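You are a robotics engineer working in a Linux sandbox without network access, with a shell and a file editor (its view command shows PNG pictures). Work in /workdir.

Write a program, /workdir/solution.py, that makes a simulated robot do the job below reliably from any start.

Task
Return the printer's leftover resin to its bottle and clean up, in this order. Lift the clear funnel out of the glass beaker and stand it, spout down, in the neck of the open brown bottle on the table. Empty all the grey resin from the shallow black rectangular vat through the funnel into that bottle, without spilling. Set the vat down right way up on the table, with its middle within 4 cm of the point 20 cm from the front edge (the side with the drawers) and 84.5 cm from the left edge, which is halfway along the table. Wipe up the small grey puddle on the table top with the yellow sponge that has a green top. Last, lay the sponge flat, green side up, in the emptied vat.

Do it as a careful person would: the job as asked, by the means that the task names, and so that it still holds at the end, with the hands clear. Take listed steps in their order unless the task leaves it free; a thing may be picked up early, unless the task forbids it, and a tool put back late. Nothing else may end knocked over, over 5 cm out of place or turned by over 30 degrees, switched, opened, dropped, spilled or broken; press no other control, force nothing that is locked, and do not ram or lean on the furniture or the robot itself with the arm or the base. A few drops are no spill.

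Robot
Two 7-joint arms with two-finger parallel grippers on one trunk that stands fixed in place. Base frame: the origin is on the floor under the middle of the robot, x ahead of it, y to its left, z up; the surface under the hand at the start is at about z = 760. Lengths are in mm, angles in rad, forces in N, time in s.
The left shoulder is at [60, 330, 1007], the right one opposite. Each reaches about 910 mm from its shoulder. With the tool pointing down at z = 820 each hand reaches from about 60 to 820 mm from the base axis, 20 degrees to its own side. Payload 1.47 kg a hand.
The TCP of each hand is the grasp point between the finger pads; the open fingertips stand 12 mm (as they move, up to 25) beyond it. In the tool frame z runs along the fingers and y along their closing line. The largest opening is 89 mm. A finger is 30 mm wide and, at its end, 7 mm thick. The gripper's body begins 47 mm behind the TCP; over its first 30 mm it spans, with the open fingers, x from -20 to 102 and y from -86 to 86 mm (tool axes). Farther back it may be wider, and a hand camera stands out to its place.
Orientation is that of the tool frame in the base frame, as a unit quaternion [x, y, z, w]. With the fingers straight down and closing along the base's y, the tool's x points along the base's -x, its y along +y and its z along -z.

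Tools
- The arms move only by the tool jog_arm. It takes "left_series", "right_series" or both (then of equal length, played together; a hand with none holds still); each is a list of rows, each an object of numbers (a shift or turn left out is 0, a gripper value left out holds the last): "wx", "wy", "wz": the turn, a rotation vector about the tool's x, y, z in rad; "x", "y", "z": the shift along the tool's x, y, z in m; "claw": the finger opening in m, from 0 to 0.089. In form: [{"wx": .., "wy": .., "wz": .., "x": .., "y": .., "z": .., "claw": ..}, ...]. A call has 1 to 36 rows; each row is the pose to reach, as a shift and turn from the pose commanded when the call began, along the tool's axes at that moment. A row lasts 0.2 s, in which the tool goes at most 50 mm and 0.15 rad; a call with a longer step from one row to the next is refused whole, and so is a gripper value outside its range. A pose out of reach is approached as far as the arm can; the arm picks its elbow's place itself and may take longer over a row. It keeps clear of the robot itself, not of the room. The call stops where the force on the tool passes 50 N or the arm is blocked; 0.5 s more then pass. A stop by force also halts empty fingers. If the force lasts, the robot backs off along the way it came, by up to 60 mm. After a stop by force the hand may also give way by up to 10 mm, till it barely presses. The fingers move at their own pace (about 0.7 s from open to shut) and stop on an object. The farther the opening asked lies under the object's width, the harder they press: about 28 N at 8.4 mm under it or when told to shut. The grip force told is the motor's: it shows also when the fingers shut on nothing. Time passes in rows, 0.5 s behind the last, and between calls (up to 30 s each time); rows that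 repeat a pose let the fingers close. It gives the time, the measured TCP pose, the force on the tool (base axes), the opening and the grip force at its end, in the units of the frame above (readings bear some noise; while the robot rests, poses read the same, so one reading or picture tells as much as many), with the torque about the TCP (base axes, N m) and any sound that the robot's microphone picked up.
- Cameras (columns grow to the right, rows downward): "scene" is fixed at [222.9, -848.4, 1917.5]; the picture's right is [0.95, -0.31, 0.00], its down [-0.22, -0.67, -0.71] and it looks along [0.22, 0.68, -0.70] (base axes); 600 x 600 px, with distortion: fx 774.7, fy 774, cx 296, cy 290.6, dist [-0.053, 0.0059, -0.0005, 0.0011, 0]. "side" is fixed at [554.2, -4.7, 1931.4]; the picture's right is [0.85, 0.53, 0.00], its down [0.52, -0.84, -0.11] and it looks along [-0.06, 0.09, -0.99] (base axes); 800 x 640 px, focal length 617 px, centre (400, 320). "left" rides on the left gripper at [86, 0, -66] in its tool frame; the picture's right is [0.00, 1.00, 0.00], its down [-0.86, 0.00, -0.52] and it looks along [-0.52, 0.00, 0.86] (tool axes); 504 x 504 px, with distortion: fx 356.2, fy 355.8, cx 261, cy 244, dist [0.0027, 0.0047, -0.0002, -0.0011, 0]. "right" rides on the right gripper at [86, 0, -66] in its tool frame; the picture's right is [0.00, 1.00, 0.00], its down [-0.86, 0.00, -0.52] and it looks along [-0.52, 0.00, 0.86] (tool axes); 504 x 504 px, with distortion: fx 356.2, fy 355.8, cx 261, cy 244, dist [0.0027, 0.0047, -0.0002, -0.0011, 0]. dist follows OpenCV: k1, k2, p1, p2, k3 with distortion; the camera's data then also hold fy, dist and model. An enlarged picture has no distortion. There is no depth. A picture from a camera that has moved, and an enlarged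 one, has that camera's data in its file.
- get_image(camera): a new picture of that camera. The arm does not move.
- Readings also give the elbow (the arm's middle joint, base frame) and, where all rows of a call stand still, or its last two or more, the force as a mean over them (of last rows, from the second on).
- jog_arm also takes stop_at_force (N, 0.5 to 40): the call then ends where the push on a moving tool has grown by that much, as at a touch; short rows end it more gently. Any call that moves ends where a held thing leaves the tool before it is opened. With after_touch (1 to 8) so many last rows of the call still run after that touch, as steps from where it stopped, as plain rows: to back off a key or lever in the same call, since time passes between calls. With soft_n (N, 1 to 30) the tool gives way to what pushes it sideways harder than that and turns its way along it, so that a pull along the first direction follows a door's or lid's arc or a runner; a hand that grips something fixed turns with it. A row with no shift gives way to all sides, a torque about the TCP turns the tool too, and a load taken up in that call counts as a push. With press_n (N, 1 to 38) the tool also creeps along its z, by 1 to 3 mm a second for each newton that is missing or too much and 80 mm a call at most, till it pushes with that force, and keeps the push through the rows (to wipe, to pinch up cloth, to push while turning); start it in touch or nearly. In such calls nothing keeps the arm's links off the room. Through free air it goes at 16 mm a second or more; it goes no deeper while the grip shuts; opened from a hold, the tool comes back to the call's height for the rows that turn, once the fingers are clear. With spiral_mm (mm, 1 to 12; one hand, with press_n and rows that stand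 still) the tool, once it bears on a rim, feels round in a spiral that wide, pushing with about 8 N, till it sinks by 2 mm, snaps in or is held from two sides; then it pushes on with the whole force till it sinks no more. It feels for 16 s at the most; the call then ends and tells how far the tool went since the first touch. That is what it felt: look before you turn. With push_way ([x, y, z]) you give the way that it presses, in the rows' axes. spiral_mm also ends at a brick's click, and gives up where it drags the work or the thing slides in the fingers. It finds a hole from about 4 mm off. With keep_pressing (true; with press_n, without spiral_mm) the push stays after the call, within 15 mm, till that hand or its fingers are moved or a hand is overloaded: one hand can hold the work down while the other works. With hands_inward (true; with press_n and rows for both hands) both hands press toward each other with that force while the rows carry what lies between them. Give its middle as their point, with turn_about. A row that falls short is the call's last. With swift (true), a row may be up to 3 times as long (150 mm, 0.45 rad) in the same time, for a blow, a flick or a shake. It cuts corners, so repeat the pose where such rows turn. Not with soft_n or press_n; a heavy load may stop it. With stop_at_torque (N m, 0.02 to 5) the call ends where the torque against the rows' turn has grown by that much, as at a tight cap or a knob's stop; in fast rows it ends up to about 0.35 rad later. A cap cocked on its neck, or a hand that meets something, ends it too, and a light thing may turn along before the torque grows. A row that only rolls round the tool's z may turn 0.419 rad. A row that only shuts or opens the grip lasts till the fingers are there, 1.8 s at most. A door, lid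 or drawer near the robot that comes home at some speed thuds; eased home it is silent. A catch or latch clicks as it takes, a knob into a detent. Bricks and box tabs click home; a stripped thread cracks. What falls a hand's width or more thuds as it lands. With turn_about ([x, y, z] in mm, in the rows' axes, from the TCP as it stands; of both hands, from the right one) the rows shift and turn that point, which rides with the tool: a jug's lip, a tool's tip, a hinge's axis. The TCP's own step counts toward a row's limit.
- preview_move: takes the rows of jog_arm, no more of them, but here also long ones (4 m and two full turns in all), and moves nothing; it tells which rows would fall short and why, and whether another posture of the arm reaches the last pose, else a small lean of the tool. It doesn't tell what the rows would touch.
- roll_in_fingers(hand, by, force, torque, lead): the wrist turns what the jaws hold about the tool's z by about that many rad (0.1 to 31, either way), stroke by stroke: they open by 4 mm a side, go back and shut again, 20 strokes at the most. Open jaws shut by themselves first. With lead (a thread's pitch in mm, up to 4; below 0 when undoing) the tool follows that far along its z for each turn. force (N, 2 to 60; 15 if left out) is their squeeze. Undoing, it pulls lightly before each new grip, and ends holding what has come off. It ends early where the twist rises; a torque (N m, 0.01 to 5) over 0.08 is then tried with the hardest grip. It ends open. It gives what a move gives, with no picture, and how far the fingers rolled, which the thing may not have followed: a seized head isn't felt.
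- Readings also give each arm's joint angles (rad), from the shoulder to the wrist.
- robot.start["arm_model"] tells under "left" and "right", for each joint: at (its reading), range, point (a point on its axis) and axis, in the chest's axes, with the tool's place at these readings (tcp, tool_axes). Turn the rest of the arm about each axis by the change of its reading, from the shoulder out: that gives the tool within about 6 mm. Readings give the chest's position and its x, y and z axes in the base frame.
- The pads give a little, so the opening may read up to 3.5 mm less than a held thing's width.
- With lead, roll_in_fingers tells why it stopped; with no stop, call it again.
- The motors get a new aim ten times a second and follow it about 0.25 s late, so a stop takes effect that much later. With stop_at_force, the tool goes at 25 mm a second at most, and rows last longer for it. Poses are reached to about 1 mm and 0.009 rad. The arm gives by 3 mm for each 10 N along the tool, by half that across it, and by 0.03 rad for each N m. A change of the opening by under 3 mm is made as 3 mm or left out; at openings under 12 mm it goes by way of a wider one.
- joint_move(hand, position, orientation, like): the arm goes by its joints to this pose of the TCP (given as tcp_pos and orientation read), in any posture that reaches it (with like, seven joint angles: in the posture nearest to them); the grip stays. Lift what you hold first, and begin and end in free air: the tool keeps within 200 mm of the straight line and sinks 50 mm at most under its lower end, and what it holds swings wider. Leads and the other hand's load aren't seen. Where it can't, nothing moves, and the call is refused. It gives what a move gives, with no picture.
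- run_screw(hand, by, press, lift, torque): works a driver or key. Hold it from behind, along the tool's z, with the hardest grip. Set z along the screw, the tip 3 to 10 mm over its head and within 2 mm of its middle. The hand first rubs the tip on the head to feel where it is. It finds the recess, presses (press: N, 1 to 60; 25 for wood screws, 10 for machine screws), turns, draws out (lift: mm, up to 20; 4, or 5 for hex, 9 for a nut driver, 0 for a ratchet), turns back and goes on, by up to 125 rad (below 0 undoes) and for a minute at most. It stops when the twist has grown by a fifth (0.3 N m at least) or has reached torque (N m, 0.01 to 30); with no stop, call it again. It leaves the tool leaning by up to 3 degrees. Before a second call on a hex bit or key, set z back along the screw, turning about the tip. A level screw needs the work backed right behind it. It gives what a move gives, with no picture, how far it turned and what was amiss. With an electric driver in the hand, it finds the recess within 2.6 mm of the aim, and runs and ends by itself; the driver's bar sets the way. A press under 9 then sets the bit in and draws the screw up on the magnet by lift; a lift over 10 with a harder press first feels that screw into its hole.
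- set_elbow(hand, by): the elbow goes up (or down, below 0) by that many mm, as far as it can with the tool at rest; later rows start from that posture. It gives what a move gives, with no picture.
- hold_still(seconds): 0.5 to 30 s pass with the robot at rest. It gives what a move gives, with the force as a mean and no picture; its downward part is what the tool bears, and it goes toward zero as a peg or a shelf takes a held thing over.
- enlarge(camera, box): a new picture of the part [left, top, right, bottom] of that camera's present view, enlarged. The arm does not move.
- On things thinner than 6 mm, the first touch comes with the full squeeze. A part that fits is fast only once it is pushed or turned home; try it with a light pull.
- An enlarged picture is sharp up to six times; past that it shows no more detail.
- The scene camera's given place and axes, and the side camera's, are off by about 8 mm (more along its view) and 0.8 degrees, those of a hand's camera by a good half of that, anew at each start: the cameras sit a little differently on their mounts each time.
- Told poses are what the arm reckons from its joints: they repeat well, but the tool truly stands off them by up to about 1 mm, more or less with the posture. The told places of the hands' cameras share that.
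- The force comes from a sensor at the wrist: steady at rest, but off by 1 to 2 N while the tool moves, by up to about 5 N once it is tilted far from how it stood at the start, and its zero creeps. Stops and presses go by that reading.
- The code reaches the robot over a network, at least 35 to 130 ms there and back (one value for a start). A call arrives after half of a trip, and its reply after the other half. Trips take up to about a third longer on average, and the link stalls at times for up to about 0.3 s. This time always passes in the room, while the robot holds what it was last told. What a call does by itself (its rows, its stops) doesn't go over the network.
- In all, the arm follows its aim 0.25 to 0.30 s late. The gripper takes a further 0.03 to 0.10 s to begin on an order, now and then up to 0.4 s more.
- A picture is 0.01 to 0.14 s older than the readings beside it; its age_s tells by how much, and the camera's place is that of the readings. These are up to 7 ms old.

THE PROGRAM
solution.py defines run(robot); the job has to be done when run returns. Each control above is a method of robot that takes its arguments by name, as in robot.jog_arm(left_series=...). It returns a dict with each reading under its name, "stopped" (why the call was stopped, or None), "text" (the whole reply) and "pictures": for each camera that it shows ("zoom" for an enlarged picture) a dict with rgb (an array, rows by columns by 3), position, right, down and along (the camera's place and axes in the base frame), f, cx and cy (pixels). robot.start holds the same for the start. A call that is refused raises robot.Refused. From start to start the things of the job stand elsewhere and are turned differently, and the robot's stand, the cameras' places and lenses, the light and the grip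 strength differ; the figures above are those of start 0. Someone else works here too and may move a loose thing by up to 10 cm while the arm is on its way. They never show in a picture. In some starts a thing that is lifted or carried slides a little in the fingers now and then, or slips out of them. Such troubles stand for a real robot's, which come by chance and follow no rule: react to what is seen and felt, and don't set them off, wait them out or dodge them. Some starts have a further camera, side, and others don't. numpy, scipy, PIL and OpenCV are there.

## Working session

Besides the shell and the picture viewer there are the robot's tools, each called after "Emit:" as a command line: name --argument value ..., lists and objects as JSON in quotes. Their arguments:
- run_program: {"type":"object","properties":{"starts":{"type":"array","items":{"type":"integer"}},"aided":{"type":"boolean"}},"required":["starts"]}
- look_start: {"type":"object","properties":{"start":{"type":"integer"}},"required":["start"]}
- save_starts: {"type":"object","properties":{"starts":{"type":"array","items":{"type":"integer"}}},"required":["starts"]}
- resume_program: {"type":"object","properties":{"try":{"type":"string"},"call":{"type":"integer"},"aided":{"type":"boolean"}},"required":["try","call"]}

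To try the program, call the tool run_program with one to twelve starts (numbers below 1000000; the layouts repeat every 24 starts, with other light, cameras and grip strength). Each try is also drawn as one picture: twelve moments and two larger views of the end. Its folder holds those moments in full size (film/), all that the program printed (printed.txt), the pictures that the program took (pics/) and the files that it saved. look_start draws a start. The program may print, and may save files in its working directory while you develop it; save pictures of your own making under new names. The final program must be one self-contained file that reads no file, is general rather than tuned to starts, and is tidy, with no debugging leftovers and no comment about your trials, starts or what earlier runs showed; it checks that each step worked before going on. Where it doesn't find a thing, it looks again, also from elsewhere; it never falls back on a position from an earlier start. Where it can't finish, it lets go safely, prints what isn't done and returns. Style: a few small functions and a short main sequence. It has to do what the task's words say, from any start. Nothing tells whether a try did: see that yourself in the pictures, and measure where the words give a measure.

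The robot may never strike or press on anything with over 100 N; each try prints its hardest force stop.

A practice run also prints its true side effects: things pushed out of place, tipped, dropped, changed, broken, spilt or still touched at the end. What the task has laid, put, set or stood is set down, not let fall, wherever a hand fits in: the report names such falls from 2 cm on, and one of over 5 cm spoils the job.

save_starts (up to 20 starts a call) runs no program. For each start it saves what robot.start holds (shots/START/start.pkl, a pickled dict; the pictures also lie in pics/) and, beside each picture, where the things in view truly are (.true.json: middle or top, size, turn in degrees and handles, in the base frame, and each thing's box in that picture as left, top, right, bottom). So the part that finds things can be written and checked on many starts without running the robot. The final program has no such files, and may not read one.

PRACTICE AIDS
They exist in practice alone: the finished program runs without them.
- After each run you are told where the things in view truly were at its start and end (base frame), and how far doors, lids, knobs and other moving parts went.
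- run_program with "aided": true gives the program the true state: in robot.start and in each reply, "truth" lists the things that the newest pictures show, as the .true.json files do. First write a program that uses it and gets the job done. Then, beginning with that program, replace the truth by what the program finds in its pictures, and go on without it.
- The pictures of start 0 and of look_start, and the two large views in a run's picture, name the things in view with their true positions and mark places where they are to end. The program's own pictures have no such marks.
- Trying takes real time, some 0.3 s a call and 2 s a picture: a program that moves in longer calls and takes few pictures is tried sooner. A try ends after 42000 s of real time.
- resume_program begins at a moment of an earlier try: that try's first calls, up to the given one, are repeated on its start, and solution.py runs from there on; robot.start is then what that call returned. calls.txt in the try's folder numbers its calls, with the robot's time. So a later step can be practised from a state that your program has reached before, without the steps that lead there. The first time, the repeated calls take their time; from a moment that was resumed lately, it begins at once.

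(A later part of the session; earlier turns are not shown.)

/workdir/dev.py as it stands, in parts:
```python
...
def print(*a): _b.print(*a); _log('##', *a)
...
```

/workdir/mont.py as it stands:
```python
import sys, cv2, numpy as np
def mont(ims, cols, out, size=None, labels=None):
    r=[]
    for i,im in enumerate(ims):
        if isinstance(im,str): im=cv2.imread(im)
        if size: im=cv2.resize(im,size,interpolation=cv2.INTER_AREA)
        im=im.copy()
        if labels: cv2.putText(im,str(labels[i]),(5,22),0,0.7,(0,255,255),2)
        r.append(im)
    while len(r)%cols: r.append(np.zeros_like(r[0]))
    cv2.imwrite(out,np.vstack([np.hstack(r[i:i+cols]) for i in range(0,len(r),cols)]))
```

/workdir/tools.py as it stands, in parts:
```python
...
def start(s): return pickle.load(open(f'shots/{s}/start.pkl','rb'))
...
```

View /workdir/v/a.png

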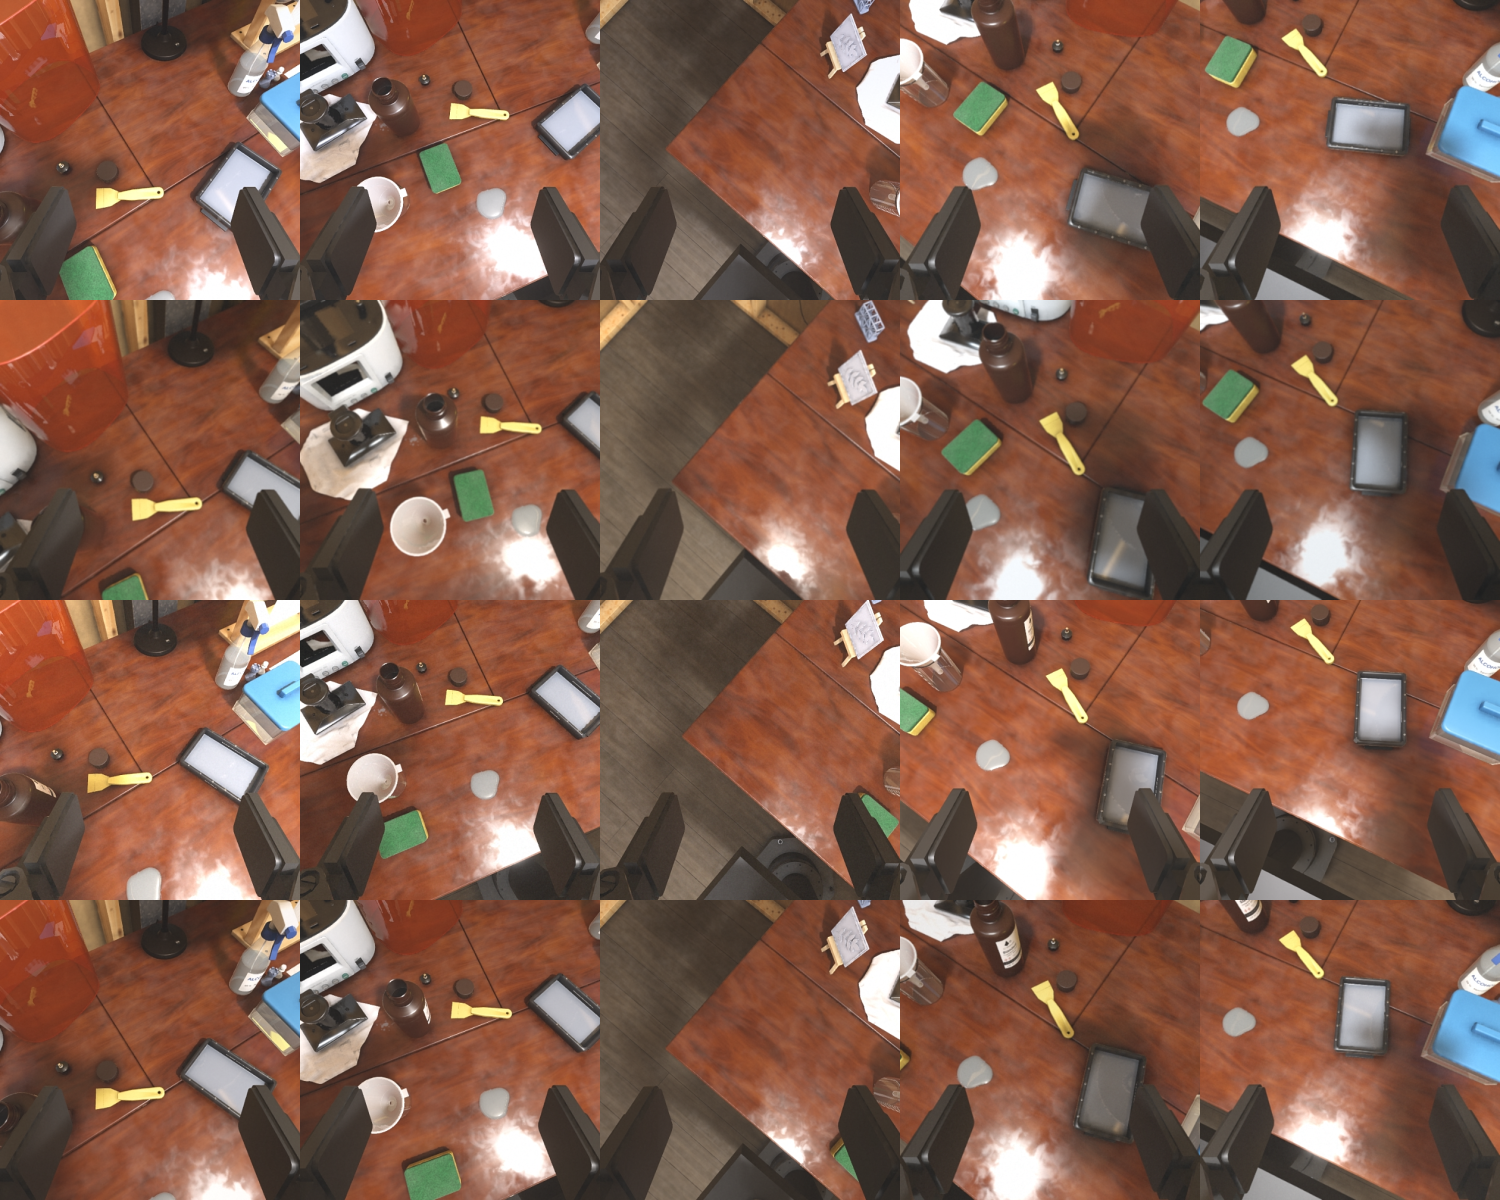

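```bash
cd /workdir && grep -n '##' runs/013_start6/log.txt | head -4; awk '/check_vat_grip/{f=1} f' runs/013_start6/log.txt | grep -v 'cal \|genexpr' | head -42 | cut -c1-260
```

```text
28:## Looking again: the bottle has not been found
104:## Looking again: row 1 steps farther than a row can; nothing moved
106:## Looking again: the right arm fell short
164:## Looking again: row 1 steps farther than a row can; nothing moved
look 19 check_vat_grip res[ 533 -141  893] t1
    fit vat_slide vat [ 532. -141.  881.] yaw19 tilt1 q0.82 d [-0.  1.  1.] ERR [-1. -0.  1.]
  r 191.1 [ 456 -136 1045] w7.9 g27.9 F[ 1.4  0.3 -2.1] q[ 1.9  0.6 -2.1  2.2 -1.9 -1.1  1.7] 
look 20 check_vat_grip res[ 433  -88 1021] t1
    fit vat_slide vat [ 433.  -88. 1009.] yaw42 tilt1 q0.80 d [-0.  1.  1.] ERR [-0. -0.  1.]
  r 198.9 [ 530  176 1044] w7.9 g27.4 F[ 1.3  0.2 -2. ] q[ 1.   1.1 -1.5  0.5 -1.8 -1.3  3. ] ['right hand out of reach, approached as far as the arm can: row 30 (row 30: the arm is stretched; short by 6.0 ']
look 21 check_vat_grip res[ 508  224 1020] t1
    fit vat_slide vat [ 507.  224. 1008.] yaw42 tilt1 q0.77 d [-0.  1.  1.] ERR [-1.  0.  1.]
    fit locate funnel [643. 200. 974.] yaw-13 tilt1 q0.69 d [-0. -0. -2.] ERR [-1.  0. -2.]
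  r 202.3 [ 571  136 1042] w7.9 g28.0 F[ 1.3  0.5 -2.3] q[ 0.9  1.1 -1.4  0.5 -1.7 -1.2  2.8] 
  r 203.3 [ 571  135 1042] w7.9 g27.8 F[ 1.5  0.6 -1.7] q[ 1.   1.1 -1.4  0.5 -1.8 -1.2  2.8] ['right hand out of reach, approached as far as the arm can: row 2 (row 2: the arm is stretched; short by 4.0 mm']
look 22 empty_vat res[ 548  184 1018] t0
    fit vat_slide vat [ 547.  183. 1006.] yaw42 tilt1 q0.75 d [-0.  1.  1.] ERR [-1. -1.  1.]
## Looking again: row 1 steps farther than a row can; nothing moved
  r 205.8 [ 569  134 1043] w7.9 g28.1 F[ 1.1  0.5 -2. ] q[ 0.9  1.1 -1.4  0.5 -1.7 -1.3  2.8] ['right hand out of reach, approached as far as the arm can: row 1 (row 1: the arm is stretched; short by 6.0 mm']
## Looking again: the right arm fell short
  r 214.0 [ 434 -142  997] w7.9 g27.6 F[ 1.5  0.7 -2.4] q[ 2.   1.  -2.2  2.4 -1.7 -1.1  2.1] 
  r 217.4 [ 433 -142  867] w7.9 g28.3 F[ 1.7  0.8 -2.2] q[ 1.9  1.  -1.8  2.7 -1.2 -0.9  1.7] 
  r 220.6 [ 433 -141  815] w7.9 g28.6 F[ 1.6  0.8 -2.5] q[ 1.8  1.1 -1.5  2.8 -0.9 -1.   1.5] 
  r 224.9 [ 433 -140  797] w7.9 g28.2 F[ 1.6  0.5 -0.3] q[ 1.8  1.1 -1.5  2.8 -0.8 -1.   1.5] ['stopped in row 18 (right hand): the force on the tool changed by as much as was asked; the commanded pose now ']
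  r 226.6 [ 433 -140  797] w27.7 g0.1 F[1.7 0.7 1.7] q[ 1.8  1.1 -1.5  2.8 -0.8 -1.   1.5] 
  r 228.4 [ 425 -143  806] w27.7 g0.0 F[1.7 0.7 1.5] q[ 1.8  1.1 -1.5  2.8 -0.9 -1.   1.5] 
  r 229.8 [ 425 -143  806] w31.7 g0.1 F[1.7 0.8 1.4] q[ 1.8  1.1 -1.5  2.8 -0.9 -1.   1.5] 
  r 232.1 [ 388 -154  852] w31.7 g0.0 F[1.4 0.9 1.4] q[ 2.1  1.  -1.8  2.9 -1.2 -0.9  1.6] 
  r 235.9 [ 320 -329 1078] w31.7 g0.0 F[0.8 0.4 0.4] q[ 1.8  0.8 -2.6  2.3 -2.4 -1.4  2.2] 
  l 240.2 [ 500    0 1120] w88.6 g0.0 F[ 0.2 -0.1  0. ] q[ 0.2 -0.3  0.5  2.3  0.6  0.1 -0.5] 
look 23 survey res[434 -87 773] t0
  l 243.1 [ 419  139 1150] w88.6 g0.1 F[ 0.1 -0.4 -0.1] q[ 0.1 -0.8  0.3  2.5  0.5  0.7 -0.3] 
look 24 survey 
  l 247.1 [ 310  520 1168] w88.6 g0.1 F[-0.1 -0.4  0.2] q[-0.7 -1.   0.   2.5  0.   1.1 -0. ] 
look 25 survey 
  l 250.4 [ 320  330 1077] w88.6 g0.1 F[-0.1 -0.2  0.1] q[-0.3 -1.1  0.1  2.6  0.2  1.3 -0.2] 
  r 254.2 [ 430 -100 1099] w88.9 g0.1 F[1.8 0.6 2. ] q[ 2.1  0.8 -2.3  2.2 -1.9 -1.1  2.1] 
look 26 survey 
  r 257.1 [ 350 -229 1120] w88.9 g0.0 F[1.7 0.7 1.6] q[ 2.1  0.9 -2.7  2.3 -2.2 -1.3  2.1] 
look 27 survey 
    fit survey corner [237. 756. 760.] yaw-0 tilt0 q0.70 d  
  r 288.0 [ 297 -154  981] w31.7 g0.2 F[1.8 0.7 1.8] q[ 2.4  1.4 -2.5  2.8 -2.  -1.2  2.2] 
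look 28 approach 
    fit locate vat [433. -85. 760.] yaw16 tilt0 q0.76 d [-6.  5.  0.] ERR [-1.  2.  0.]
  r 296.3 [ 389 -150  851] w31.7 g0.0 F[1.7 0.8 1.8] q[ 2.1  1.  -1.8  2.9 -1.2 -0.9  1.6] 
look 29 approach 
```

```bash
cd /workdir && awk '/check_vat_grip/{f=1} f' runs/013_start8/log.txt | grep -v 'cal \|genexpr\|^  [lr] \|survey' | head -90 | cut -c1-150
```

```text
look 20 check_vat_grip res[ 524 -196  888] t1
    fit vat_slide vat [ 523. -195.  875.] yaw-12 tilt1 q0.87 d [-1.  1. -5.] ERR [-1.  1. -0.]
look 21 check_vat_grip res[ 436 -138 1010] t5
    fit vat_slide vat [ 433. -138.  999.] yaw39 tilt4 q0.86 d [ -2.   1. -10.] ERR [-3. -0.  2.]
## Looking again: the vat has slid in the fingers
look 27 approach 
    fit locate vat [ 435. -137.  760.] yaw14 tilt0 q0.74 d [-4.  0.  0.] ERR [-1.  0.  0.]
look 28 approach 
    fit locate vat [ 435. -138.  760.] yaw14 tilt0 q0.75 d [-0. -1.  0.] ERR [-1. -1.  0.]
look 29 approach 
    fit locate vat [ 435. -139.  760.] yaw14 tilt0 q0.76 d [-1. -1.  0.] ERR [-1. -2.  0.]
## Looking again: stopped in row 5 (right hand): the held thing left the tool; the commanded pose is now the measured one
look 35 approach 
    fit locate vat [ 438. -145.  760.] yaw15 tilt0 q0.77 d [-1.  0.  0.] ERR [-2.  1.  0.]
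look 36 approach 
    fit locate vat [ 438. -147.  760.] yaw16 tilt0 q0.71 d [-0. -2.  0.] ERR [-2. -1.  0.]
look 37 approach 
    fit locate vat [ 439. -147.  760.] yaw15 tilt0 q0.79 d [ 0. -1.  0.] ERR [-1. -1.  0.]
## Looking again: stopped in row 4 (right hand): the held thing left the tool; the commanded pose is now the measured one
look 43 approach 
    fit locate vat [ 441. -152.  760.] yaw16 tilt0 q0.77 d [-3. -0.  0.] ERR [-1.  1.  0.]
look 44 approach 
    fit locate vat [ 441. -154.  760.] yaw16 tilt0 q0.70 d [-1. -2.  0.] ERR [-1. -1.  0.]
look 45 approach 
    fit locate vat [ 441. -155.  760.] yaw16 tilt0 q0.77 d [ 0. -1.  0.] ERR [-1. -2.  0.]
look 46 check_vat_grip res[ 444 -153  893] t1
    fit vat_slide vat [ 442. -153.  880.] yaw15 tilt1 q0.93 d [ 0.  1. -0.] ERR [-2. -0.  0.]
look 47 check_vat_grip res[ 436 -137 1017] t1
    fit vat_slide vat [ 434. -137. 1004.] yaw39 tilt0 q0.92 d [ 1.  1. -0.] ERR [-2.  0.  0.]
look 48 check_vat_grip res[ 513  192 1018] t1
    fit vat_slide vat [ 511.  192. 1005.] yaw40 tilt0 q0.89 d [ 0.  1. -0.] ERR [-2.  0. -0.]
    fit locate funnel [635. 146. 973.] yaw0 tilt2 q0.76 d [-5.  1. -3.] ERR [-1. -0. -3.]
look 49 empty_vat res[ 550  173 1028] t14
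    fit vat_slide vat [ 545.  175. 1016.] yaw16 tilt15 q0.88 d [ 0.  1. -0.] ERR [-5.  2.  1.]
look 50 empty_vat res[ 584  208 1044] t29
    fit vat_slide vat [ 580.  215. 1033.] yaw-15 tilt30 q0.70 d [ 0.  2. -1.] ERR [-4.  7.  2.]
look 51 empty_vat res[ 614  208 1060] t44
    fit vat_slide vat [ 613.  218. 1051.] yaw-34 tilt45 q0.69 d [ 1.  1. -1.] ERR [-1. 10.  5.]
look 52 empty_vat res[ 624  187 1075] t64
    fit vat_slide vat [ 627.  199. 1070.] yaw-38 tilt65 q0.76 d [ 0.  2. -1.] ERR [ 3. 12.  8.]
look 53 empty_vat res[ 615  155 1077] t88
    fit vat_slide vat [ 620.  168. 1078.] yaw-24 tilt88 q0.78 d [ 0.  2. -1.] ERR [ 5. 13. 14.]
look 54 drains 
look 55 drains 
look 56 drains 
look 57 drains 
look 58 drains 
## Looking again: stopped in row 14 (right hand): the held thing left the tool; the commanded pose is now the measured one
look 64 approach 
    fit locate sponge [332. 210. 762.] yaw92 tilt0 q0.92 d [-1.  0.  2.] ERR [-2. -0.  2.]
## Looking again: something is in the way to the sponge
## Looking again: the left arm fell short
## Not done: wipe up the puddle; lay the sponge in the vat
```

```bash
cd /workdir && awk '/look 29 /{f=1} f' runs/013_start8/log.txt | head -12 | cut -c1-250; echo ...; awk '/look 58 /{f=1} f' runs/013_start8/log.txt | cut -c1-280; grep -n "thud\|sound" -r runs/013_start8/calls.txt | head
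```

```text
look 29 approach 
    fit locate vat [ 435. -139.  760.] yaw14 tilt0 q0.76 d [-1. -1.  0.] ERR [-1. -2.  0.]
  r 276.9 [ 435 -189  797] w8.1 g27.6 F[-0.2 -0.7  0.8] q[ 0.7  0.1 -0.3  2.9  0.3 -0.3 -0.1] 
  r 280.2 [ 435 -188  818] w8.1 g27.7 F[-0.4 -0.3 -2.9] q[ 0.8 -0.  -0.2  2.8  0.7 -0.3 -0.4] 
  r 282.5 [ 436 -189  860] w0.0 g22.8 F[-0.9 -0.6  0.7] q[-0.3 -0.3  0.9  2.8  1.   0.  -0.6] ['stopped in row 5 (right hand): the held thing left the tool; the commanded pose is now the measured one']
## Looking again: stopped in row 5 (right hand): the held thing left the tool; the commanded pose is now the measured one
  r 284.7 [ 436 -190  859] w28.1 g0.2 F[-0.6 -0.3  0.8] q[-0.3 -0.3  0.9  2.8  1.   0.  -0.6] 
  r 286.6 [ 430 -191  870] w28.1 g0.1 F[-0.6 -0.5  0.7] q[-0.3 -0.4  0.9  2.8  1.   0.1 -0.6] 
  r 287.8 [ 430 -191  870] w32.0 g0.1 F[-0.6 -0.5  0.7] q[-0.3 -0.4  0.9  2.8  1.   0.1 -0.6] 
  r 290.1 [ 400 -199  921] w32.0 g0.1 F[-0.7 -0.5  0.8] q[-0.2 -0.8  0.8  2.9  0.9  0.5 -0.5] 
  r 293.3 [ 320 -329 1078] w32.0 g0.2 F[-0.3 -0.5  0.8] q[-0.5 -1.1  0.3  2.6  0.4  1.3 -0.4] 
  l 297.0 [ 440   50 1129] w88.9 g0.1 F[ 0.1 -0.2 -0.2] q[ 0.5 -0.6  0.2  2.6  0.3  0.2 -0.2] 
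...
look 58 drains 
  r 530.9 [ 564   87 1045] w8.1 g27.8 F[-0.7  0.  -2.4] q[ 0.1  0.3  0.7  1.7 -0.3  0.7  0.2] 
  r 538.7 [ 436 -190  995] w8.1 g28.4 F[-0.4 -0.4 -2.3] q[-0.  -0.6  0.4  2.7  0.3  0.5 -0.1] 
  r 541.8 [ 434 -189  868] w0.0 g22.6 F[-0.7 -0.4  0.9] q[-0.  -0.3  0.5  2.9  0.4  0.  -0.1] ['stopped in row 14 (right hand): the held thing left the tool; the commanded pose is now the measured one']
## Looking again: stopped in row 14 (right hand): the held thing left the tool; the commanded pose is now the measured one
  r 543.2 [ 434 -189  868] w28.1 g0.1 F[-0.6 -0.5  0.8] q[-0.  -0.3  0.5  2.9  0.4  0.  -0.1] 
  r 544.9 [ 429 -190  878] w28.1 g0.0 F[-0.6 -0.4  0.6] q[ 0.  -0.3  0.5  2.9  0.4  0.1 -0.1] 
  r 546.3 [ 429 -190  878] w32.0 g0.0 F[-0.5 -0.4  0.7] q[ 0.  -0.3  0.5  2.9  0.4  0.1 -0.1] 
  r 548.6 [ 399 -197  930] w32.0 g0.0 F[-0.4 -0.5  0.8] q[ 0.1 -0.7  0.4  2.9  0.4  0.4 -0.1] 
  r 551.8 [ 320 -330 1077] w32.0 g0.0 F[-0.4 -0.3  0.6] q[-0.2 -1.1  0.1  2.6  0.1  1.3 -0.1] 
  l 555.3 [ 470  110 1100] w88.9 g0.1 F[ 0.1 -0.3 -0.4] q[ 0.3 -0.6  0.2  2.6  0.5  0.1 -0.4] 
look 59 survey res[ 438 -137  773] t0
    cal [-1.1 -0.3 -3.9] q0.51
  l 558.1 [ 390  249 1131] w88.9 g0.0 F[ 0.3 -0.2 -0.3] q[-0.  -1.1  0.2  2.7  0.3  0.8 -0.3] 
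look 60 survey 
    cal [ 0.4 -1.8 -6. ] q0.59
  l 562.2 [ 280  630 1150] w88.9 g0.0 F[ 0.4 -0.4 -0.3] q[-0.9 -0.8 -0.1  2.4 -0.1  0.9  0.1] 
look 61 survey 
    cal [ 0.9 -2.3 -5.4] q0.72
  l 565.8 [ 320  329 1078] w88.9 g0.1 F[ 0.2 -0.3 -0.3] q[-0.3 -1.1  0.2  2.6  0.2  1.3 -0.2] 
  r 569.7 [ 400   10 1081] w88.4 g0.0 F[-1.  -0.1  0.9] q[ 0.3 -0.5  0.4  2.5  0.5  0.4 -0.4] 
look 62 survey 
    cal [-2.8  0.7  2. ] q0.57
  r 572.5 [ 321 -120 1099] w88.4 g0.0 F[-0.7  0.1  0.9] q[ 0.3 -1.1  0.3  2.8  0.5  0.8 -0.4] 
look 63 survey 
    cal [-2.5  0.4  1.9] q0.48
    fit survey corner [234. 708. 760.] yaw-0 tilt0 q0.66 d  
    fit <genexpr> funnel [581. 116. 877.] yaw0 tilt9 q0.14 d  ERR [-57. -30. -99.]
    fit <genexpr> funnel [638. 146. 976.] yaw-0 tilt1 q0.64 d  ERR [ 0. -1. -0.]
    fit <genexpr> bottle [352. 165. 928.] yaw0 tilt0 q0.19 d  ERR [-285.   18.    0.]
    fit <genexpr> vat [ 437. -135.  760.] yaw13 tilt0 q0.59 d  ERR [-1.  2.  0.]
    fit <genexpr> sponge [333. 211. 757.] yaw-88 tilt0 q0.78 d  ERR [-1.  1. -3.]
    fit <genexpr> puddle [410.  53. 760.] yaw0 tilt0 q0.90 d  
  r 590.9 [ 340  209 1016] w88.4 g0.0 F[ -0.3 -21.7  27.1] q[ 0.6  0.4  0.6  1.5 -0.2  1.2 -0.4] 
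look 64 approach 
    cal [-2.3  0.7  3.6] q0.57
    fit locate sponge [332. 210. 762.] yaw92 tilt0 q0.92 d [-1.  0.  2.] ERR [-2. -0.  2.]
  r 594.0 [333 212 973] w88.4 g0.1 F[ 0.4 -0.2  0.1] q[ 0.6  0.4  0.6  1.6 -0.2  1.1 -0.4] ['stops so far: 1', 'stopped in row 2 (left hand): the arm was blocked (hand on the other arm); the commanded pose is now the measu']
## Looking again: something is in the way to the sponge
  r 599.1 [ 317 -330 1092] w88.4 g0.0 F[-0.5 -0.4  0.5] q[ 0.  -1.1 -0.   2.6 -0.   1.3  0. ] ['stops so far: 1']
  r 600.4 [ 319 -330 1077] w88.4 g0.0 F[-0.5 -0.4  0.9] q[ 0.  -1.1 -0.   2.6 -0.   1.3  0. ] ['stops so far: 1']
  l 604.2 [ 498   18 1024] w88.9 g0.1 F[-0.2 -0.2 -0.4] q[ 0.3 -0.2  0.4  2.4  0.9  0.  -0.7] ['stops so far: 1']
## Looking again: the left arm fell short
  l 608.1 [ 319  330 1077] w88.9 g0.1 F[ 0.1 -0.3 -0.4] q[-0.3 -1.1  0.2  2.6  0.2  1.3 -0.2] ['stops so far: 1']
## Not done: wipe up the puddle; lay the sponge in the vat
```

View /workdir/runs/013_start8/film.png

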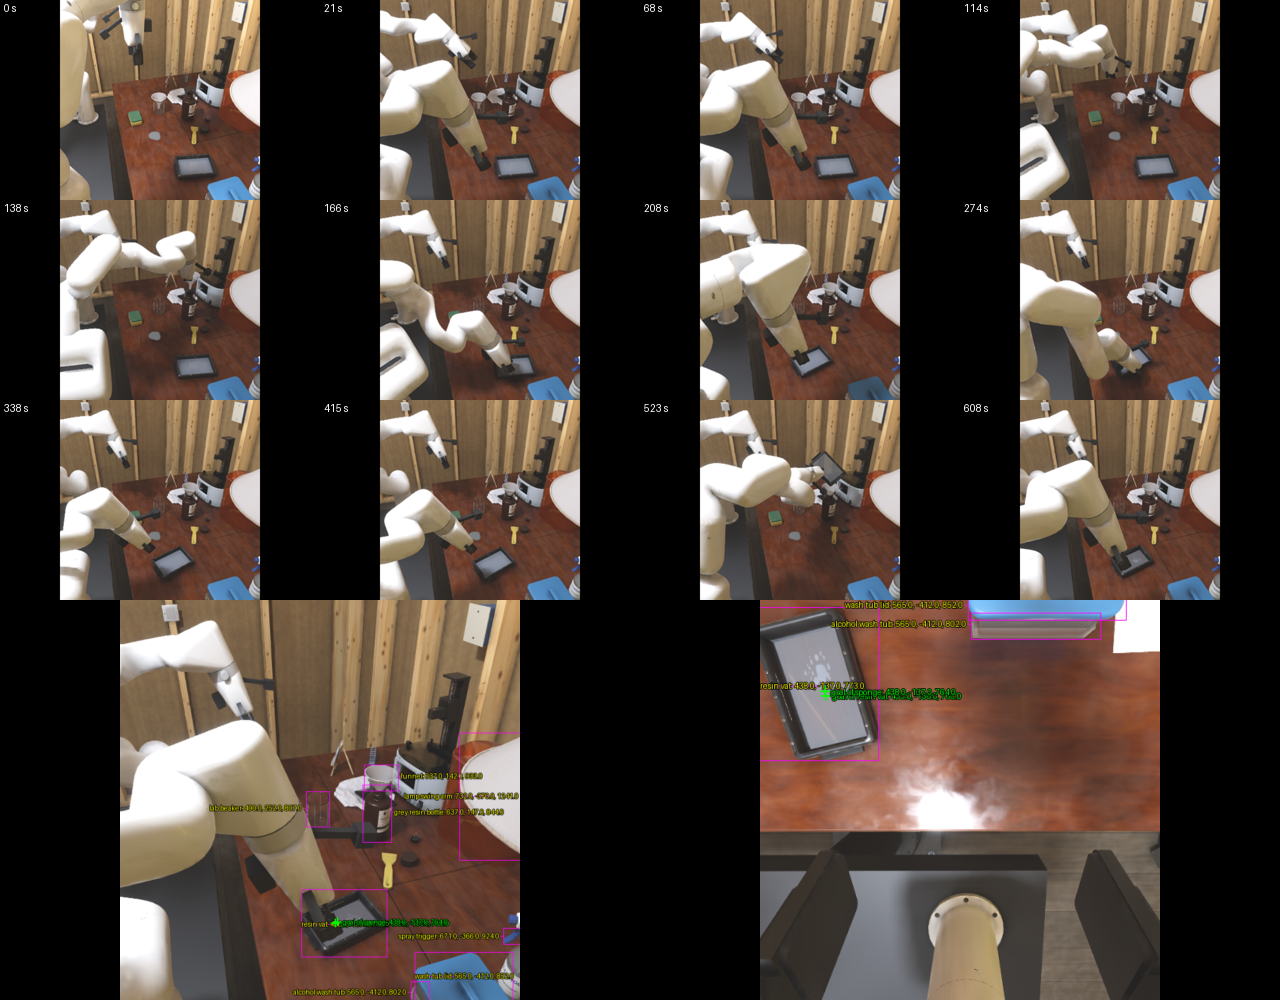

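```bash
cd /workdir && sed -n 318,338p core.py; grep -n "joint_move" runs/013_start*/calls.txt runs/012_start*/calls.txt | cut -c1-330 | head -12; head -3 runs/013_start6/calls.txt | cut -c1-300; for s in 2 3 4 5 6 8; do grep '^  r ' runs/013_start$s/log.txt | head -5 | cut -c1-150; echo; done
```

```text
def effort(arm, pose, posts, others=()):
    """How awkward it is for the arm to come down to a pose and to reach some others."""
    way_in = [pose, pose @ shift(-70 * Z), shift(65 * Z) @ pose @ shift(-70 * Z), shift(130 * Z) @ pose @ shift(-70 * Z)]
    twist = abs(arm.twist(pose))
    slack = min(arm.slack(each) for each in [pose, *others])
    gap = min(clearance(each, posts) for each in way_in)
    return twist / 2 + 10 * max(0, twist - 160) + slant(pose[:3, 2]) + 5 * max(0, 50 - slack) + 6 * max(0, 40 - gap)


def upright(arm, point):
    return shift(point) @ turn(Z, arm.bearing(point))


def pour_pose(arm, grip, rim, tilt):
    """The tool's pose with the vat tipped over the far corner of the gripped wall, above the funnel."""
    side = np.sign(grip[1, 3])
    tipped = turn(turn(Z, 47 * side)[:3, 1], tilt) @ shift(-80, -52 * side, -10) @ grip
    pose = corner = shift(rim + Z * np.interp(tilt, (0, 20, 90), (42, 24, 12)))
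    for _ in range(4):
        pose = corner @ turn(Z, arm.bearing(place(pose)) - heading(tipped[:3, 2])) @ tipped
runs/013_start4/calls.txt:94:94 313.3 s joint_move
runs/013_start8/calls.txt:116:116 373.5 s joint_move
runs/012_start0/calls.txt:87:87 260.9 s joint_move
runs/012_start1/calls.txt:86:86 254.3 s joint_move
runs/012_start1/calls.txt:116:116 346.1 s joint_move
1 6.9 s jog_arm
2 13.7 s jog_arm
3 17.5 s jog_arm
  r 0.0 [ 308  -88 1271] w88.8 g0.1 F[0. 0. 0.] q[ 0.7 -0.2  0.1  1.3  0.   2.  -2.4] 
  r 13.8 [ 320 -331 1077] w88.8 g0.1 F[0.2 0.1 0.2] q[-0.2 -1.1  0.1  2.6  0.2  1.3 -0.2] 
  r 31.9 [ 450  -60 1081] w88.8 g0.0 F[-0.1 -0.3  0.3] q[ 0.2 -0.5  0.4  2.5  0.6  0.4 -0.4] 
  r 34.9 [ 369 -189 1100] w88.8 g0.2 F[ 0.  -0.1  0. ] q[ 0.1 -1.1  0.3  2.7  0.5  0.8 -0.3] 
  r 63.7 [ 320 -330 1077] w88.8 g0.0 F[ 0.2 -0.2  0.4] q[-0.3 -1.1  0.1  2.6  0.2  1.3 -0.2] 

  r 0.0 [ 315  -56 1255] w88.7 g0.0 F[0. 0. 0.] q[ 0.7 -0.2  0.1  1.4  0.   1.9 -2.3] 
  r 13.7 [ 320 -330 1077] w88.7 g0.1 F[ 0.  -0.1  0. ] q[-0.1 -1.1  0.1  2.6  0.1  1.3 -0.1] 
  r 31.2 [ 450  -61 1081] w88.7 g0.0 F[-0.2 -0.1  0.4] q[ 0.2 -0.5  0.4  2.5  0.5  0.3 -0.3] 
  r 34.0 [ 371 -190 1100] w88.7 g0.1 F[-0.1  0.1 -0.3] q[ 0.1 -1.1  0.2  2.7  0.4  0.8 -0.3] 
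  r 60.9 [ 320 -330 1078] w88.7 g0.0 F[ 0.1 -0.1  0.2] q[-0.2 -1.1  0.1  2.6  0.1  1.3 -0.1] 

  r 0.0 [ 386  -66 1179] w88.7 g0.1 F[0. 0. 0.] q[ 0.6 -0.1  0.1  1.6  0.   1.7 -2.5] 
  r 13.7 [ 320 -330 1077] w88.7 g0.1 F[-0.4  0.   0. ] q[-0.2 -1.1  0.1  2.6  0.1  1.3 -0.1] 
  r 31.2 [ 450  -60 1079] w88.7 g0.1 F[-0.4 -0.3 -0.4] q[ 0.2 -0.5  0.4  2.5  0.5  0.4 -0.4] 
  r 34.1 [ 370 -189 1100] w88.7 g0.0 F[-0.2 -0.2 -0.1] q[ 0.1 -1.1  0.2  2.7  0.4  0.8 -0.3] 
  r 62.0 [ 319 -330 1077] w88.7 g0.0 F[ 0.  -0.1  0.2] q[-0.2 -1.1  0.1  2.6  0.2  1.3 -0.2] 

  r 0.0 [ 311  -78 1261] w88.7 g0.1 F[0. 0. 0.] q[ 0.7 -0.2  0.1  1.4  0.   2.  -2.4] 
  r 13.7 [ 320 -330 1077] w88.7 g0.0 F[ 0.   0.3 -0.1] q[-0.2 -1.1  0.1  2.6  0.1  1.3 -0.1] 
  r 30.7 [ 451  -60 1081] w88.7 g0.1 F[0.1 0.6 0. ] q[ 0.2 -0.5  0.4  2.5  0.5  0.4 -0.4] 
  r 33.6 [ 370 -190 1100] w88.7 g0.0 F[0.  0.6 0. ] q[ 0.1 -1.1  0.2  2.7  0.4  0.8 -0.3] 
  r 63.3 [ 320 -330 1077] w88.7 g0.0 F[-0.2  0.3 -0.2] q[-0.2 -1.1  0.1  2.6  0.2  1.3 -0.2] 

  r 0.0 [ 318  -42 1179] w88.9 g0.0 F[0. 0. 0.] q[ 0.7 -0.2  0.1  1.7  0.   1.7 -2.3] 
  r 13.7 [ 320 -330 1078] w88.9 g0.1 F[0.6 0.7 0.7] q[-0.2 -1.1  0.1  2.6  0.1  1.3 -0.1] 
  r 31.3 [ 450  -61 1079] w88.9 g0.0 F[1.8 0.5 1.6] q[ 0.2 -0.5  0.4  2.5  0.5  0.4 -0.3] 
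  r 34.2 [ 370 -190 1099] w88.9 g0.0 F[1.8 0.7 1.6] q[ 0.1 -1.1  0.2  2.7  0.4  0.8 -0.3] 
  r 63.9 [ 320 -330 1078] w88.9 g0.1 F[1.  0.4 0.8] q[-0.2 -1.1  0.1  2.6  0.2  1.3 -0.2] 

  r 0.0 [ 315  -54 1255] w88.9 g0.0 F[0. 0. 0.] q[ 0.7 -0.1  0.1  1.3  0.   1.9 -2.3] 
  r 13.7 [ 320 -330 1077] w88.9 g0.1 F[-0.1 -0.1  0.4] q[-0.2 -1.1  0.1  2.6  0.2  1.3 -0.2] 
  r 31.5 [ 449  -60 1080] w88.9 g0.0 F[-0.5 -0.2  0.8] q[ 0.2 -0.5  0.4  2.5  0.6  0.4 -0.4] 
  r 34.4 [ 371 -190 1100] w88.9 g0.0 F[-0.4 -0.2  0.6] q[ 0.1 -1.1  0.2  2.7  0.5  0.8 -0.4] 
  r 61.7 [ 320 -330 1077] w88.9 g0.0 F[-0.3 -0.3  0.4] q[-0.3 -1.1  0.1  2.6  0.2  1.3 -0.2] 
```

```bash
cd /workdir && cat base.py; python - <<'E'
from tools import *
s=start(6)
for side in ('left','right'):
    m=s['arm_model'][side]
    print(side,m.keys() if hasattr(m,'keys') else m)
    for j in m['joints']: print(j)
E
```

```text
import numpy as np, cv2, pickle
from scipy.spatial.transform import Rotation as Rot
def A(*v): return np.array(v,float)
def unit(v): return np.asarray(v,float)/np.linalg.norm(v)
def rot(axis,deg): return Rot.from_rotvec(unit(axis)*np.radians(deg)).as_matrix()
DOWN=np.diag([-1.,1,-1])
X,Y,Z=np.eye(3)
def frame(z,y):
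    z=unit(z); y=unit(y-z*(np.dot(y,z))); return np.column_stack([np.cross(y,z),y,z])
class Bot:
    def __init__(s,robot):
        s.r=robot; s.st=dict(robot.start); s.n=0
    def up(s,o):
        s.st.update({k:v for k,v in o.items() if k!='pictures'}); s.last=o
        if o.get('stopped'): print('STOPPED',o['stopped'])
        return o
    def pose(s,h): return np.array(s.st[h+'_tcp_pos']),Rot.from_quat(s.st[h+'_orientation']).as_matrix()
    def rows(s,h,poses,claw=None):
        p0,R0=s.pose(h); out=[]
        for p,R in poses:
            d=R0.T@(p-p0)/1000; w=Rot.from_matrix(R0.T@R).as_rotvec()
            r=dict(x=d[0],y=d[1],z=d[2],wx=w[0],wy=w[1],wz=w[2])
            if claw is not None: r['claw']=claw/1000
            out.append({k:float(v) for k,v in r.items()})
        return out
    def move(s,h,p,R=None,step=40,turn=0.12,claw=None,**kw):
        p=np.array(p,float)
        for _ in range(20):
            p0,R0=s.pose(h)
            if R is None: R=R0
            w=Rot.from_matrix(R0.T@R).as_rotvec()
            n=int(max(1,np.ceil(np.linalg.norm(p-p0)/step),np.ceil(np.linalg.norm(w)/turn)))
            poses=[(p0+(p-p0)*i/n,R0@Rot.from_rotvec(w*i/n).as_matrix()) for i in range(1,min(n,36)+1)]
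            o=s.up(s.r.jog_arm(**{h+'_series':s.rows(h,poses,claw)},**kw))
            if n<=36 or o['stopped']: break
        e=np.linalg.norm(s.pose(h)[0]-p)
        if e>3 and not o['stopped']: print('short',h,np.round(p),s.pose(h)[0],[l for l in o['text'].split(chr(10)) if 'reach' in l])
        return o
    def claw(s,h,mm,n=1):
        return s.up(s.r.jog_arm(**{h+'_series':[{'claw':mm/1000}]*n}))
    def pic(s,c,name=None,box=None):
        o=s.r.get_image(camera=c) if box is None else s.r.enlarge(camera=c,box=[int(b) for b in box])
        s.up(o)
        p=o['pictures'][c if box is None else 'zoom']
        if name: pickle.dump((p,o.get('truth'),{k:v for k,v in s.st.items() if k not in('pictures',)}),open(name+'.pkl','wb')); cv2.imwrite(name+'.png',p['rgb'][...,::-1])
        return p
    def truth(s,name):
        t=s.st['truth']
        if isinstance(t,dict): t=t['things']
        return [a for a in t if a['name']==name][0]
CAMP=A(86,0,-66); CAMD=unit(A(-.5176,0,.8556))
def look_pose(target,dist,az,pitch):
    """camera looks at target from dist, heading az (deg), pitch below the horizon"""
    R=rot(Z,az)@rot(Y,pitch-58.83)@DOWN
    return np.array(target,float)-R@(CAMD*dist+CAMP),R
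def proj(c,P):
    d=np.atleast_2d(P)-c['position']; z=d@c['along']; x=d@c['right']/z; y=d@c['down']/z
    return np.c_[c['cx']+c['f']*x,c['cy']+c.get('fy',c['f'])*y]
class Kin:
    def __init__(s,st,h):
        m=st['arm_model'][h]; s.at=np.array(m['at']); s.lim=np.array(m['range'])
        c=np.array(st['chest position'])
        s.pt=np.array(m['point'])+c; s.ax=np.array([unit(a) for a in m['axis']])
        s.p=np.array(m['tcp'])+c; s.R=Rot.from_matrix(np.array(m['tool_axes']).T).as_matrix()
    def fk(s,q):
        T=Rot.from_rotvec(s.ax*(np.array(q)-s.at)[:,None]).as_matrix()
        R=np.eye(3); t=np.zeros(3); pts=np.empty((7,3)); axs=np.empty((7,3))
        for i in range(7):
            pts[i]=R@s.pt[i]+t; axs[i]=R@s.ax[i]
            R=R@T[i]; t=pts[i]-R@s.pt[i]
        return R@s.p+t,R@s.R,pts,axs
    def ik(s,p,R,q,it=40,pull=0.0):
        q=np.array(q,float)
        for k in range(it):
            p1,R1,pts,axs=s.fk(q)
            e=np.r_[(p-p1)/300,Rot.from_matrix(R@R1.T).as_rotvec()]
            n=np.linalg.norm(e)
            if n<1e-3 and (pull==0 or k>5): break
            J=np.vstack([np.cross(axs,p1-pts).T/300,axs.T])
            Ji=J.T@np.linalg.inv(J@J.T+(1e-3+0.05*n*n)*np.eye(6))
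            dq=Ji@e
            if pull and k<it-8:
                g=np.zeros(7); g[2]=-q[2]*pull
                dq+=g-Ji@(J@g)
            q=np.clip(q+dq*min(1,0.5/np.abs(dq).max()),s.lim[:,0],s.lim[:,1])
        return q,n
def quat(R): return [float(a) for a in Rot.from_matrix(R).as_quat()]
def solve(k,p,R):
    best=None
    sh=k.pt[0]; hd=np.arctan2(p[1]-sh[1],p[0]-sh[0])*k.ax[0][2]
    for q7 in (-1.8,0,1.8):
      for q5,q6 in((0,1.2),(1.2,0.8),(-1.2,0.8)):
        q,n=k.ik(p,R,[hd,0.2,0,1.6,q5,q6,q7],pull=0.5)
        c=n*1000+abs(q[2])+abs(q[4])*.5+max(0,abs(q[6])-2.7)*10
        if best is None or c<best[0]: best=(c,q,n)
    return best[1:]
def jmove(b,h,p,R):
    k=Kin(b.r.start if 'arm_model' in b.r.start else pickle.load(open('/workdir/shots/0/start.pkl','rb')),h); q,n=solve(k,p,R)
    o=b.up(b.r.joint_move(hand=h,position=[float(a) for a in p],orientation=quat(R),like=[float(a) for a in q]))
    print('jmove',np.round(q,2),round(n,4),b.st[h+'_joint angles'],b.st['time'])
def show(b,h,tag=''):
    print(tag,'t',b.st['time'],'p',b.st[h+'_tcp_pos'],'w',b.st[h+'_width'],'g',b.st[h+'_grasp_force'],'F',b.st[h+'_ft_force'],'T',b.st[h+'_ft_torque'],'q',np.round(b.st[h+'_joint angles'],2))
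def path(b,h,poses,**kw):
    for i in range(0,len(poses),36):
        o=b.up(b.r.jog_arm(**{h+'_series':b.rows(h,poses[i:i+36])},**kw))
        l=[l for l in o['text'].split('\n') if 'reach' in l]
        if l: print(l)
        if o['stopped']: break
    return o
def tv(b):
    try: t=b.truth('resin vat'); return t['centre'],t['yaw'],t['tilt'],t['foot_top_z']
    except Exception as e: return None
left dict_keys(['at', 'range', 'point', 'axis', 'slides', 'tcp', 'tool_axes'])Traceback (most recent call last):
  File "<stdin>", line 6, in <module>
KeyError: 'joints'
```

```bash
cd /workdir && grep '^  r ' runs/013_start6/log.txt | sed -n 6,22p | cut -c1-150; python - <<'E'
from tools import *
np.set_printoptions(precision=2,suppress=True,linewidth=160)
s=start(6)
for side in ('left','right'):
    m=s['arm_model'][side]
    for k in m: print(side,k,np.array(m[k]).round(2).tolist())
E
grep -h -A1 -B1 "w.* q" runs/012_start0/log.txt | grep '^  l 25[0-9]\|^  l 26' | cut -c1-150
```

```text
  r 81.3 [ 399   10 1079] w88.9 g0.1 F[1.8 0.7 1.9] q[ 0.3 -0.5  0.5  2.5  0.6  0.4 -0.5] 
  r 84.2 [ 320 -120 1100] w88.9 g0.0 F[1.6 0.6 1.7] q[ 0.3 -1.1  0.3  2.7  0.5  0.8 -0.4] 
  r 113.4 [ 320 -330 1077] w88.9 g0.1 F[0.8 0.7 0.5] q[-0.2 -1.1  0.1  2.6  0.2  1.3 -0.2] 
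  r 163.6 [ 390 -204  981] w32.0 g0.1 F[1.5 0.8 1.4] q[ 0.2 -0.9  0.3  3.   0.5  0.4 -0.3] 
  r 172.4 [ 492 -206  851] w32.0 g0.1 F[1.5 0.5 1.5] q[ 1.2  0.1 -1.   2.8 -0.5 -0.4  0.3] 
  r 177.4 [ 535 -193  797] w32.0 g0.0 F[1.5 0.7 1.6] q[ 0.9  0.5 -0.8  2.6 -0.7 -0.7  0.6] 
  r 180.0 [ 535 -193  797] w7.9 g28.3 F[1.9 0.  2.3] q[ 0.9  0.5 -0.8  2.6 -0.7 -0.7  0.6] 
  r 182.4 [ 535 -194  818] w7.9 g28.0 F[ 1.6  0.6 -2.4] q[ 0.9  0.4 -0.8  2.6 -0.7 -0.6  0.6] 
  r 186.1 [ 535 -194  917] w7.9 g27.9 F[ 1.7  0.8 -2.5] q[ 1.5  0.4 -1.6  2.3 -1.6 -0.6  1.6] 
  r 191.1 [ 456 -136 1045] w7.9 g27.9 F[ 1.4  0.3 -2.1] q[ 1.9  0.6 -2.1  2.2 -1.9 -1.1  1.7] 
  r 198.9 [ 530  176 1044] w7.9 g27.4 F[ 1.3  0.2 -2. ] q[ 1.   1.1 -1.5  0.5 -1.8 -1.3  3. ] ['right hand out of reach, approached as far as the arm 
  r 202.3 [ 571  136 1042] w7.9 g28.0 F[ 1.3  0.5 -2.3] q[ 0.9  1.1 -1.4  0.5 -1.7 -1.2  2.8] 
  r 203.3 [ 571  135 1042] w7.9 g27.8 F[ 1.5  0.6 -1.7] q[ 1.   1.1 -1.4  0.5 -1.8 -1.2  2.8] ['right hand out of reach, approached as far as the arm 
  r 205.8 [ 569  134 1043] w7.9 g28.1 F[ 1.1  0.5 -2. ] q[ 0.9  1.1 -1.4  0.5 -1.7 -1.3  2.8] ['right hand out of reach, approached as far as the arm 
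  r 214.0 [ 434 -142  997] w7.9 g27.6 F[ 1.5  0.7 -2.4] q[ 2.   1.  -2.2  2.4 -1.7 -1.1  2.1] 
  r 217.4 [ 433 -142  867] w7.9 g28.3 F[ 1.7  0.8 -2.2] q[ 1.9  1.  -1.8  2.7 -1.2 -0.9  1.7] 
  r 220.6 [ 433 -141  815] w7.9 g28.6 F[ 1.6  0.8 -2.5] q[ 1.8  1.1 -1.5  2.8 -0.9 -1.   1.5] 
left at [1.39, -0.55, -0.51, 1.48, -0.31, 2.13, -2.36]
left range [[-3.05, 3.05], [-2.02, 2.06], [-3.05, 3.05], [-0.05, 3.16], [-3.05, 3.05], [-1.66, 3.11], [-3.05, 3.05]]
left point [[60.0, 330.0, 0.0], [60.0, 330.0, 0.0], [33.0, 479.7, 250.4], [65.4, 445.8, 274.2], [261.0, 286.3, 518.2], [261.0, 286.3, 518.2], [315.2, 233.1, 421.1]]
left axis [[0.0, 0.0, -1.0], [0.98, 0.18, 0.0], [0.09, -0.51, -0.85], [0.78, 0.57, -0.26], [-0.6, 0.59, -0.53], [0.7, 0.71, 0.0], [0.0, -0.0, 1.0]]
  l 250.2 [461 -72 860] w31.6 g0.0 F[ 0.1 -0.1  0.1] q[-1.5 -0.4  2.4  2.3  0.   0.2  0.5] 
  l 256.4 [ 322  332 1076] w31.6 g0.0 F[ 0.1  0.2 -0.1] q[-2.   1.4  2.7  2.5 -0.8  1.7  0.8] 
  l 260.9 [ 320  330 1077] w31.6 g0.0 F[ 0.   0.1 -0.1] q[ 0.  -1.1 -0.   2.6 -0.   1.3  0. ] Traceback (most recent call last):
  File "<stdin>", line 6, in <module>
numpy._core._exceptions._UFuncOutputCastingError: Cannot cast ufunc 'multiply' output from dtype('float64') to dtype('bool') with casting rule 'same_kind'
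```

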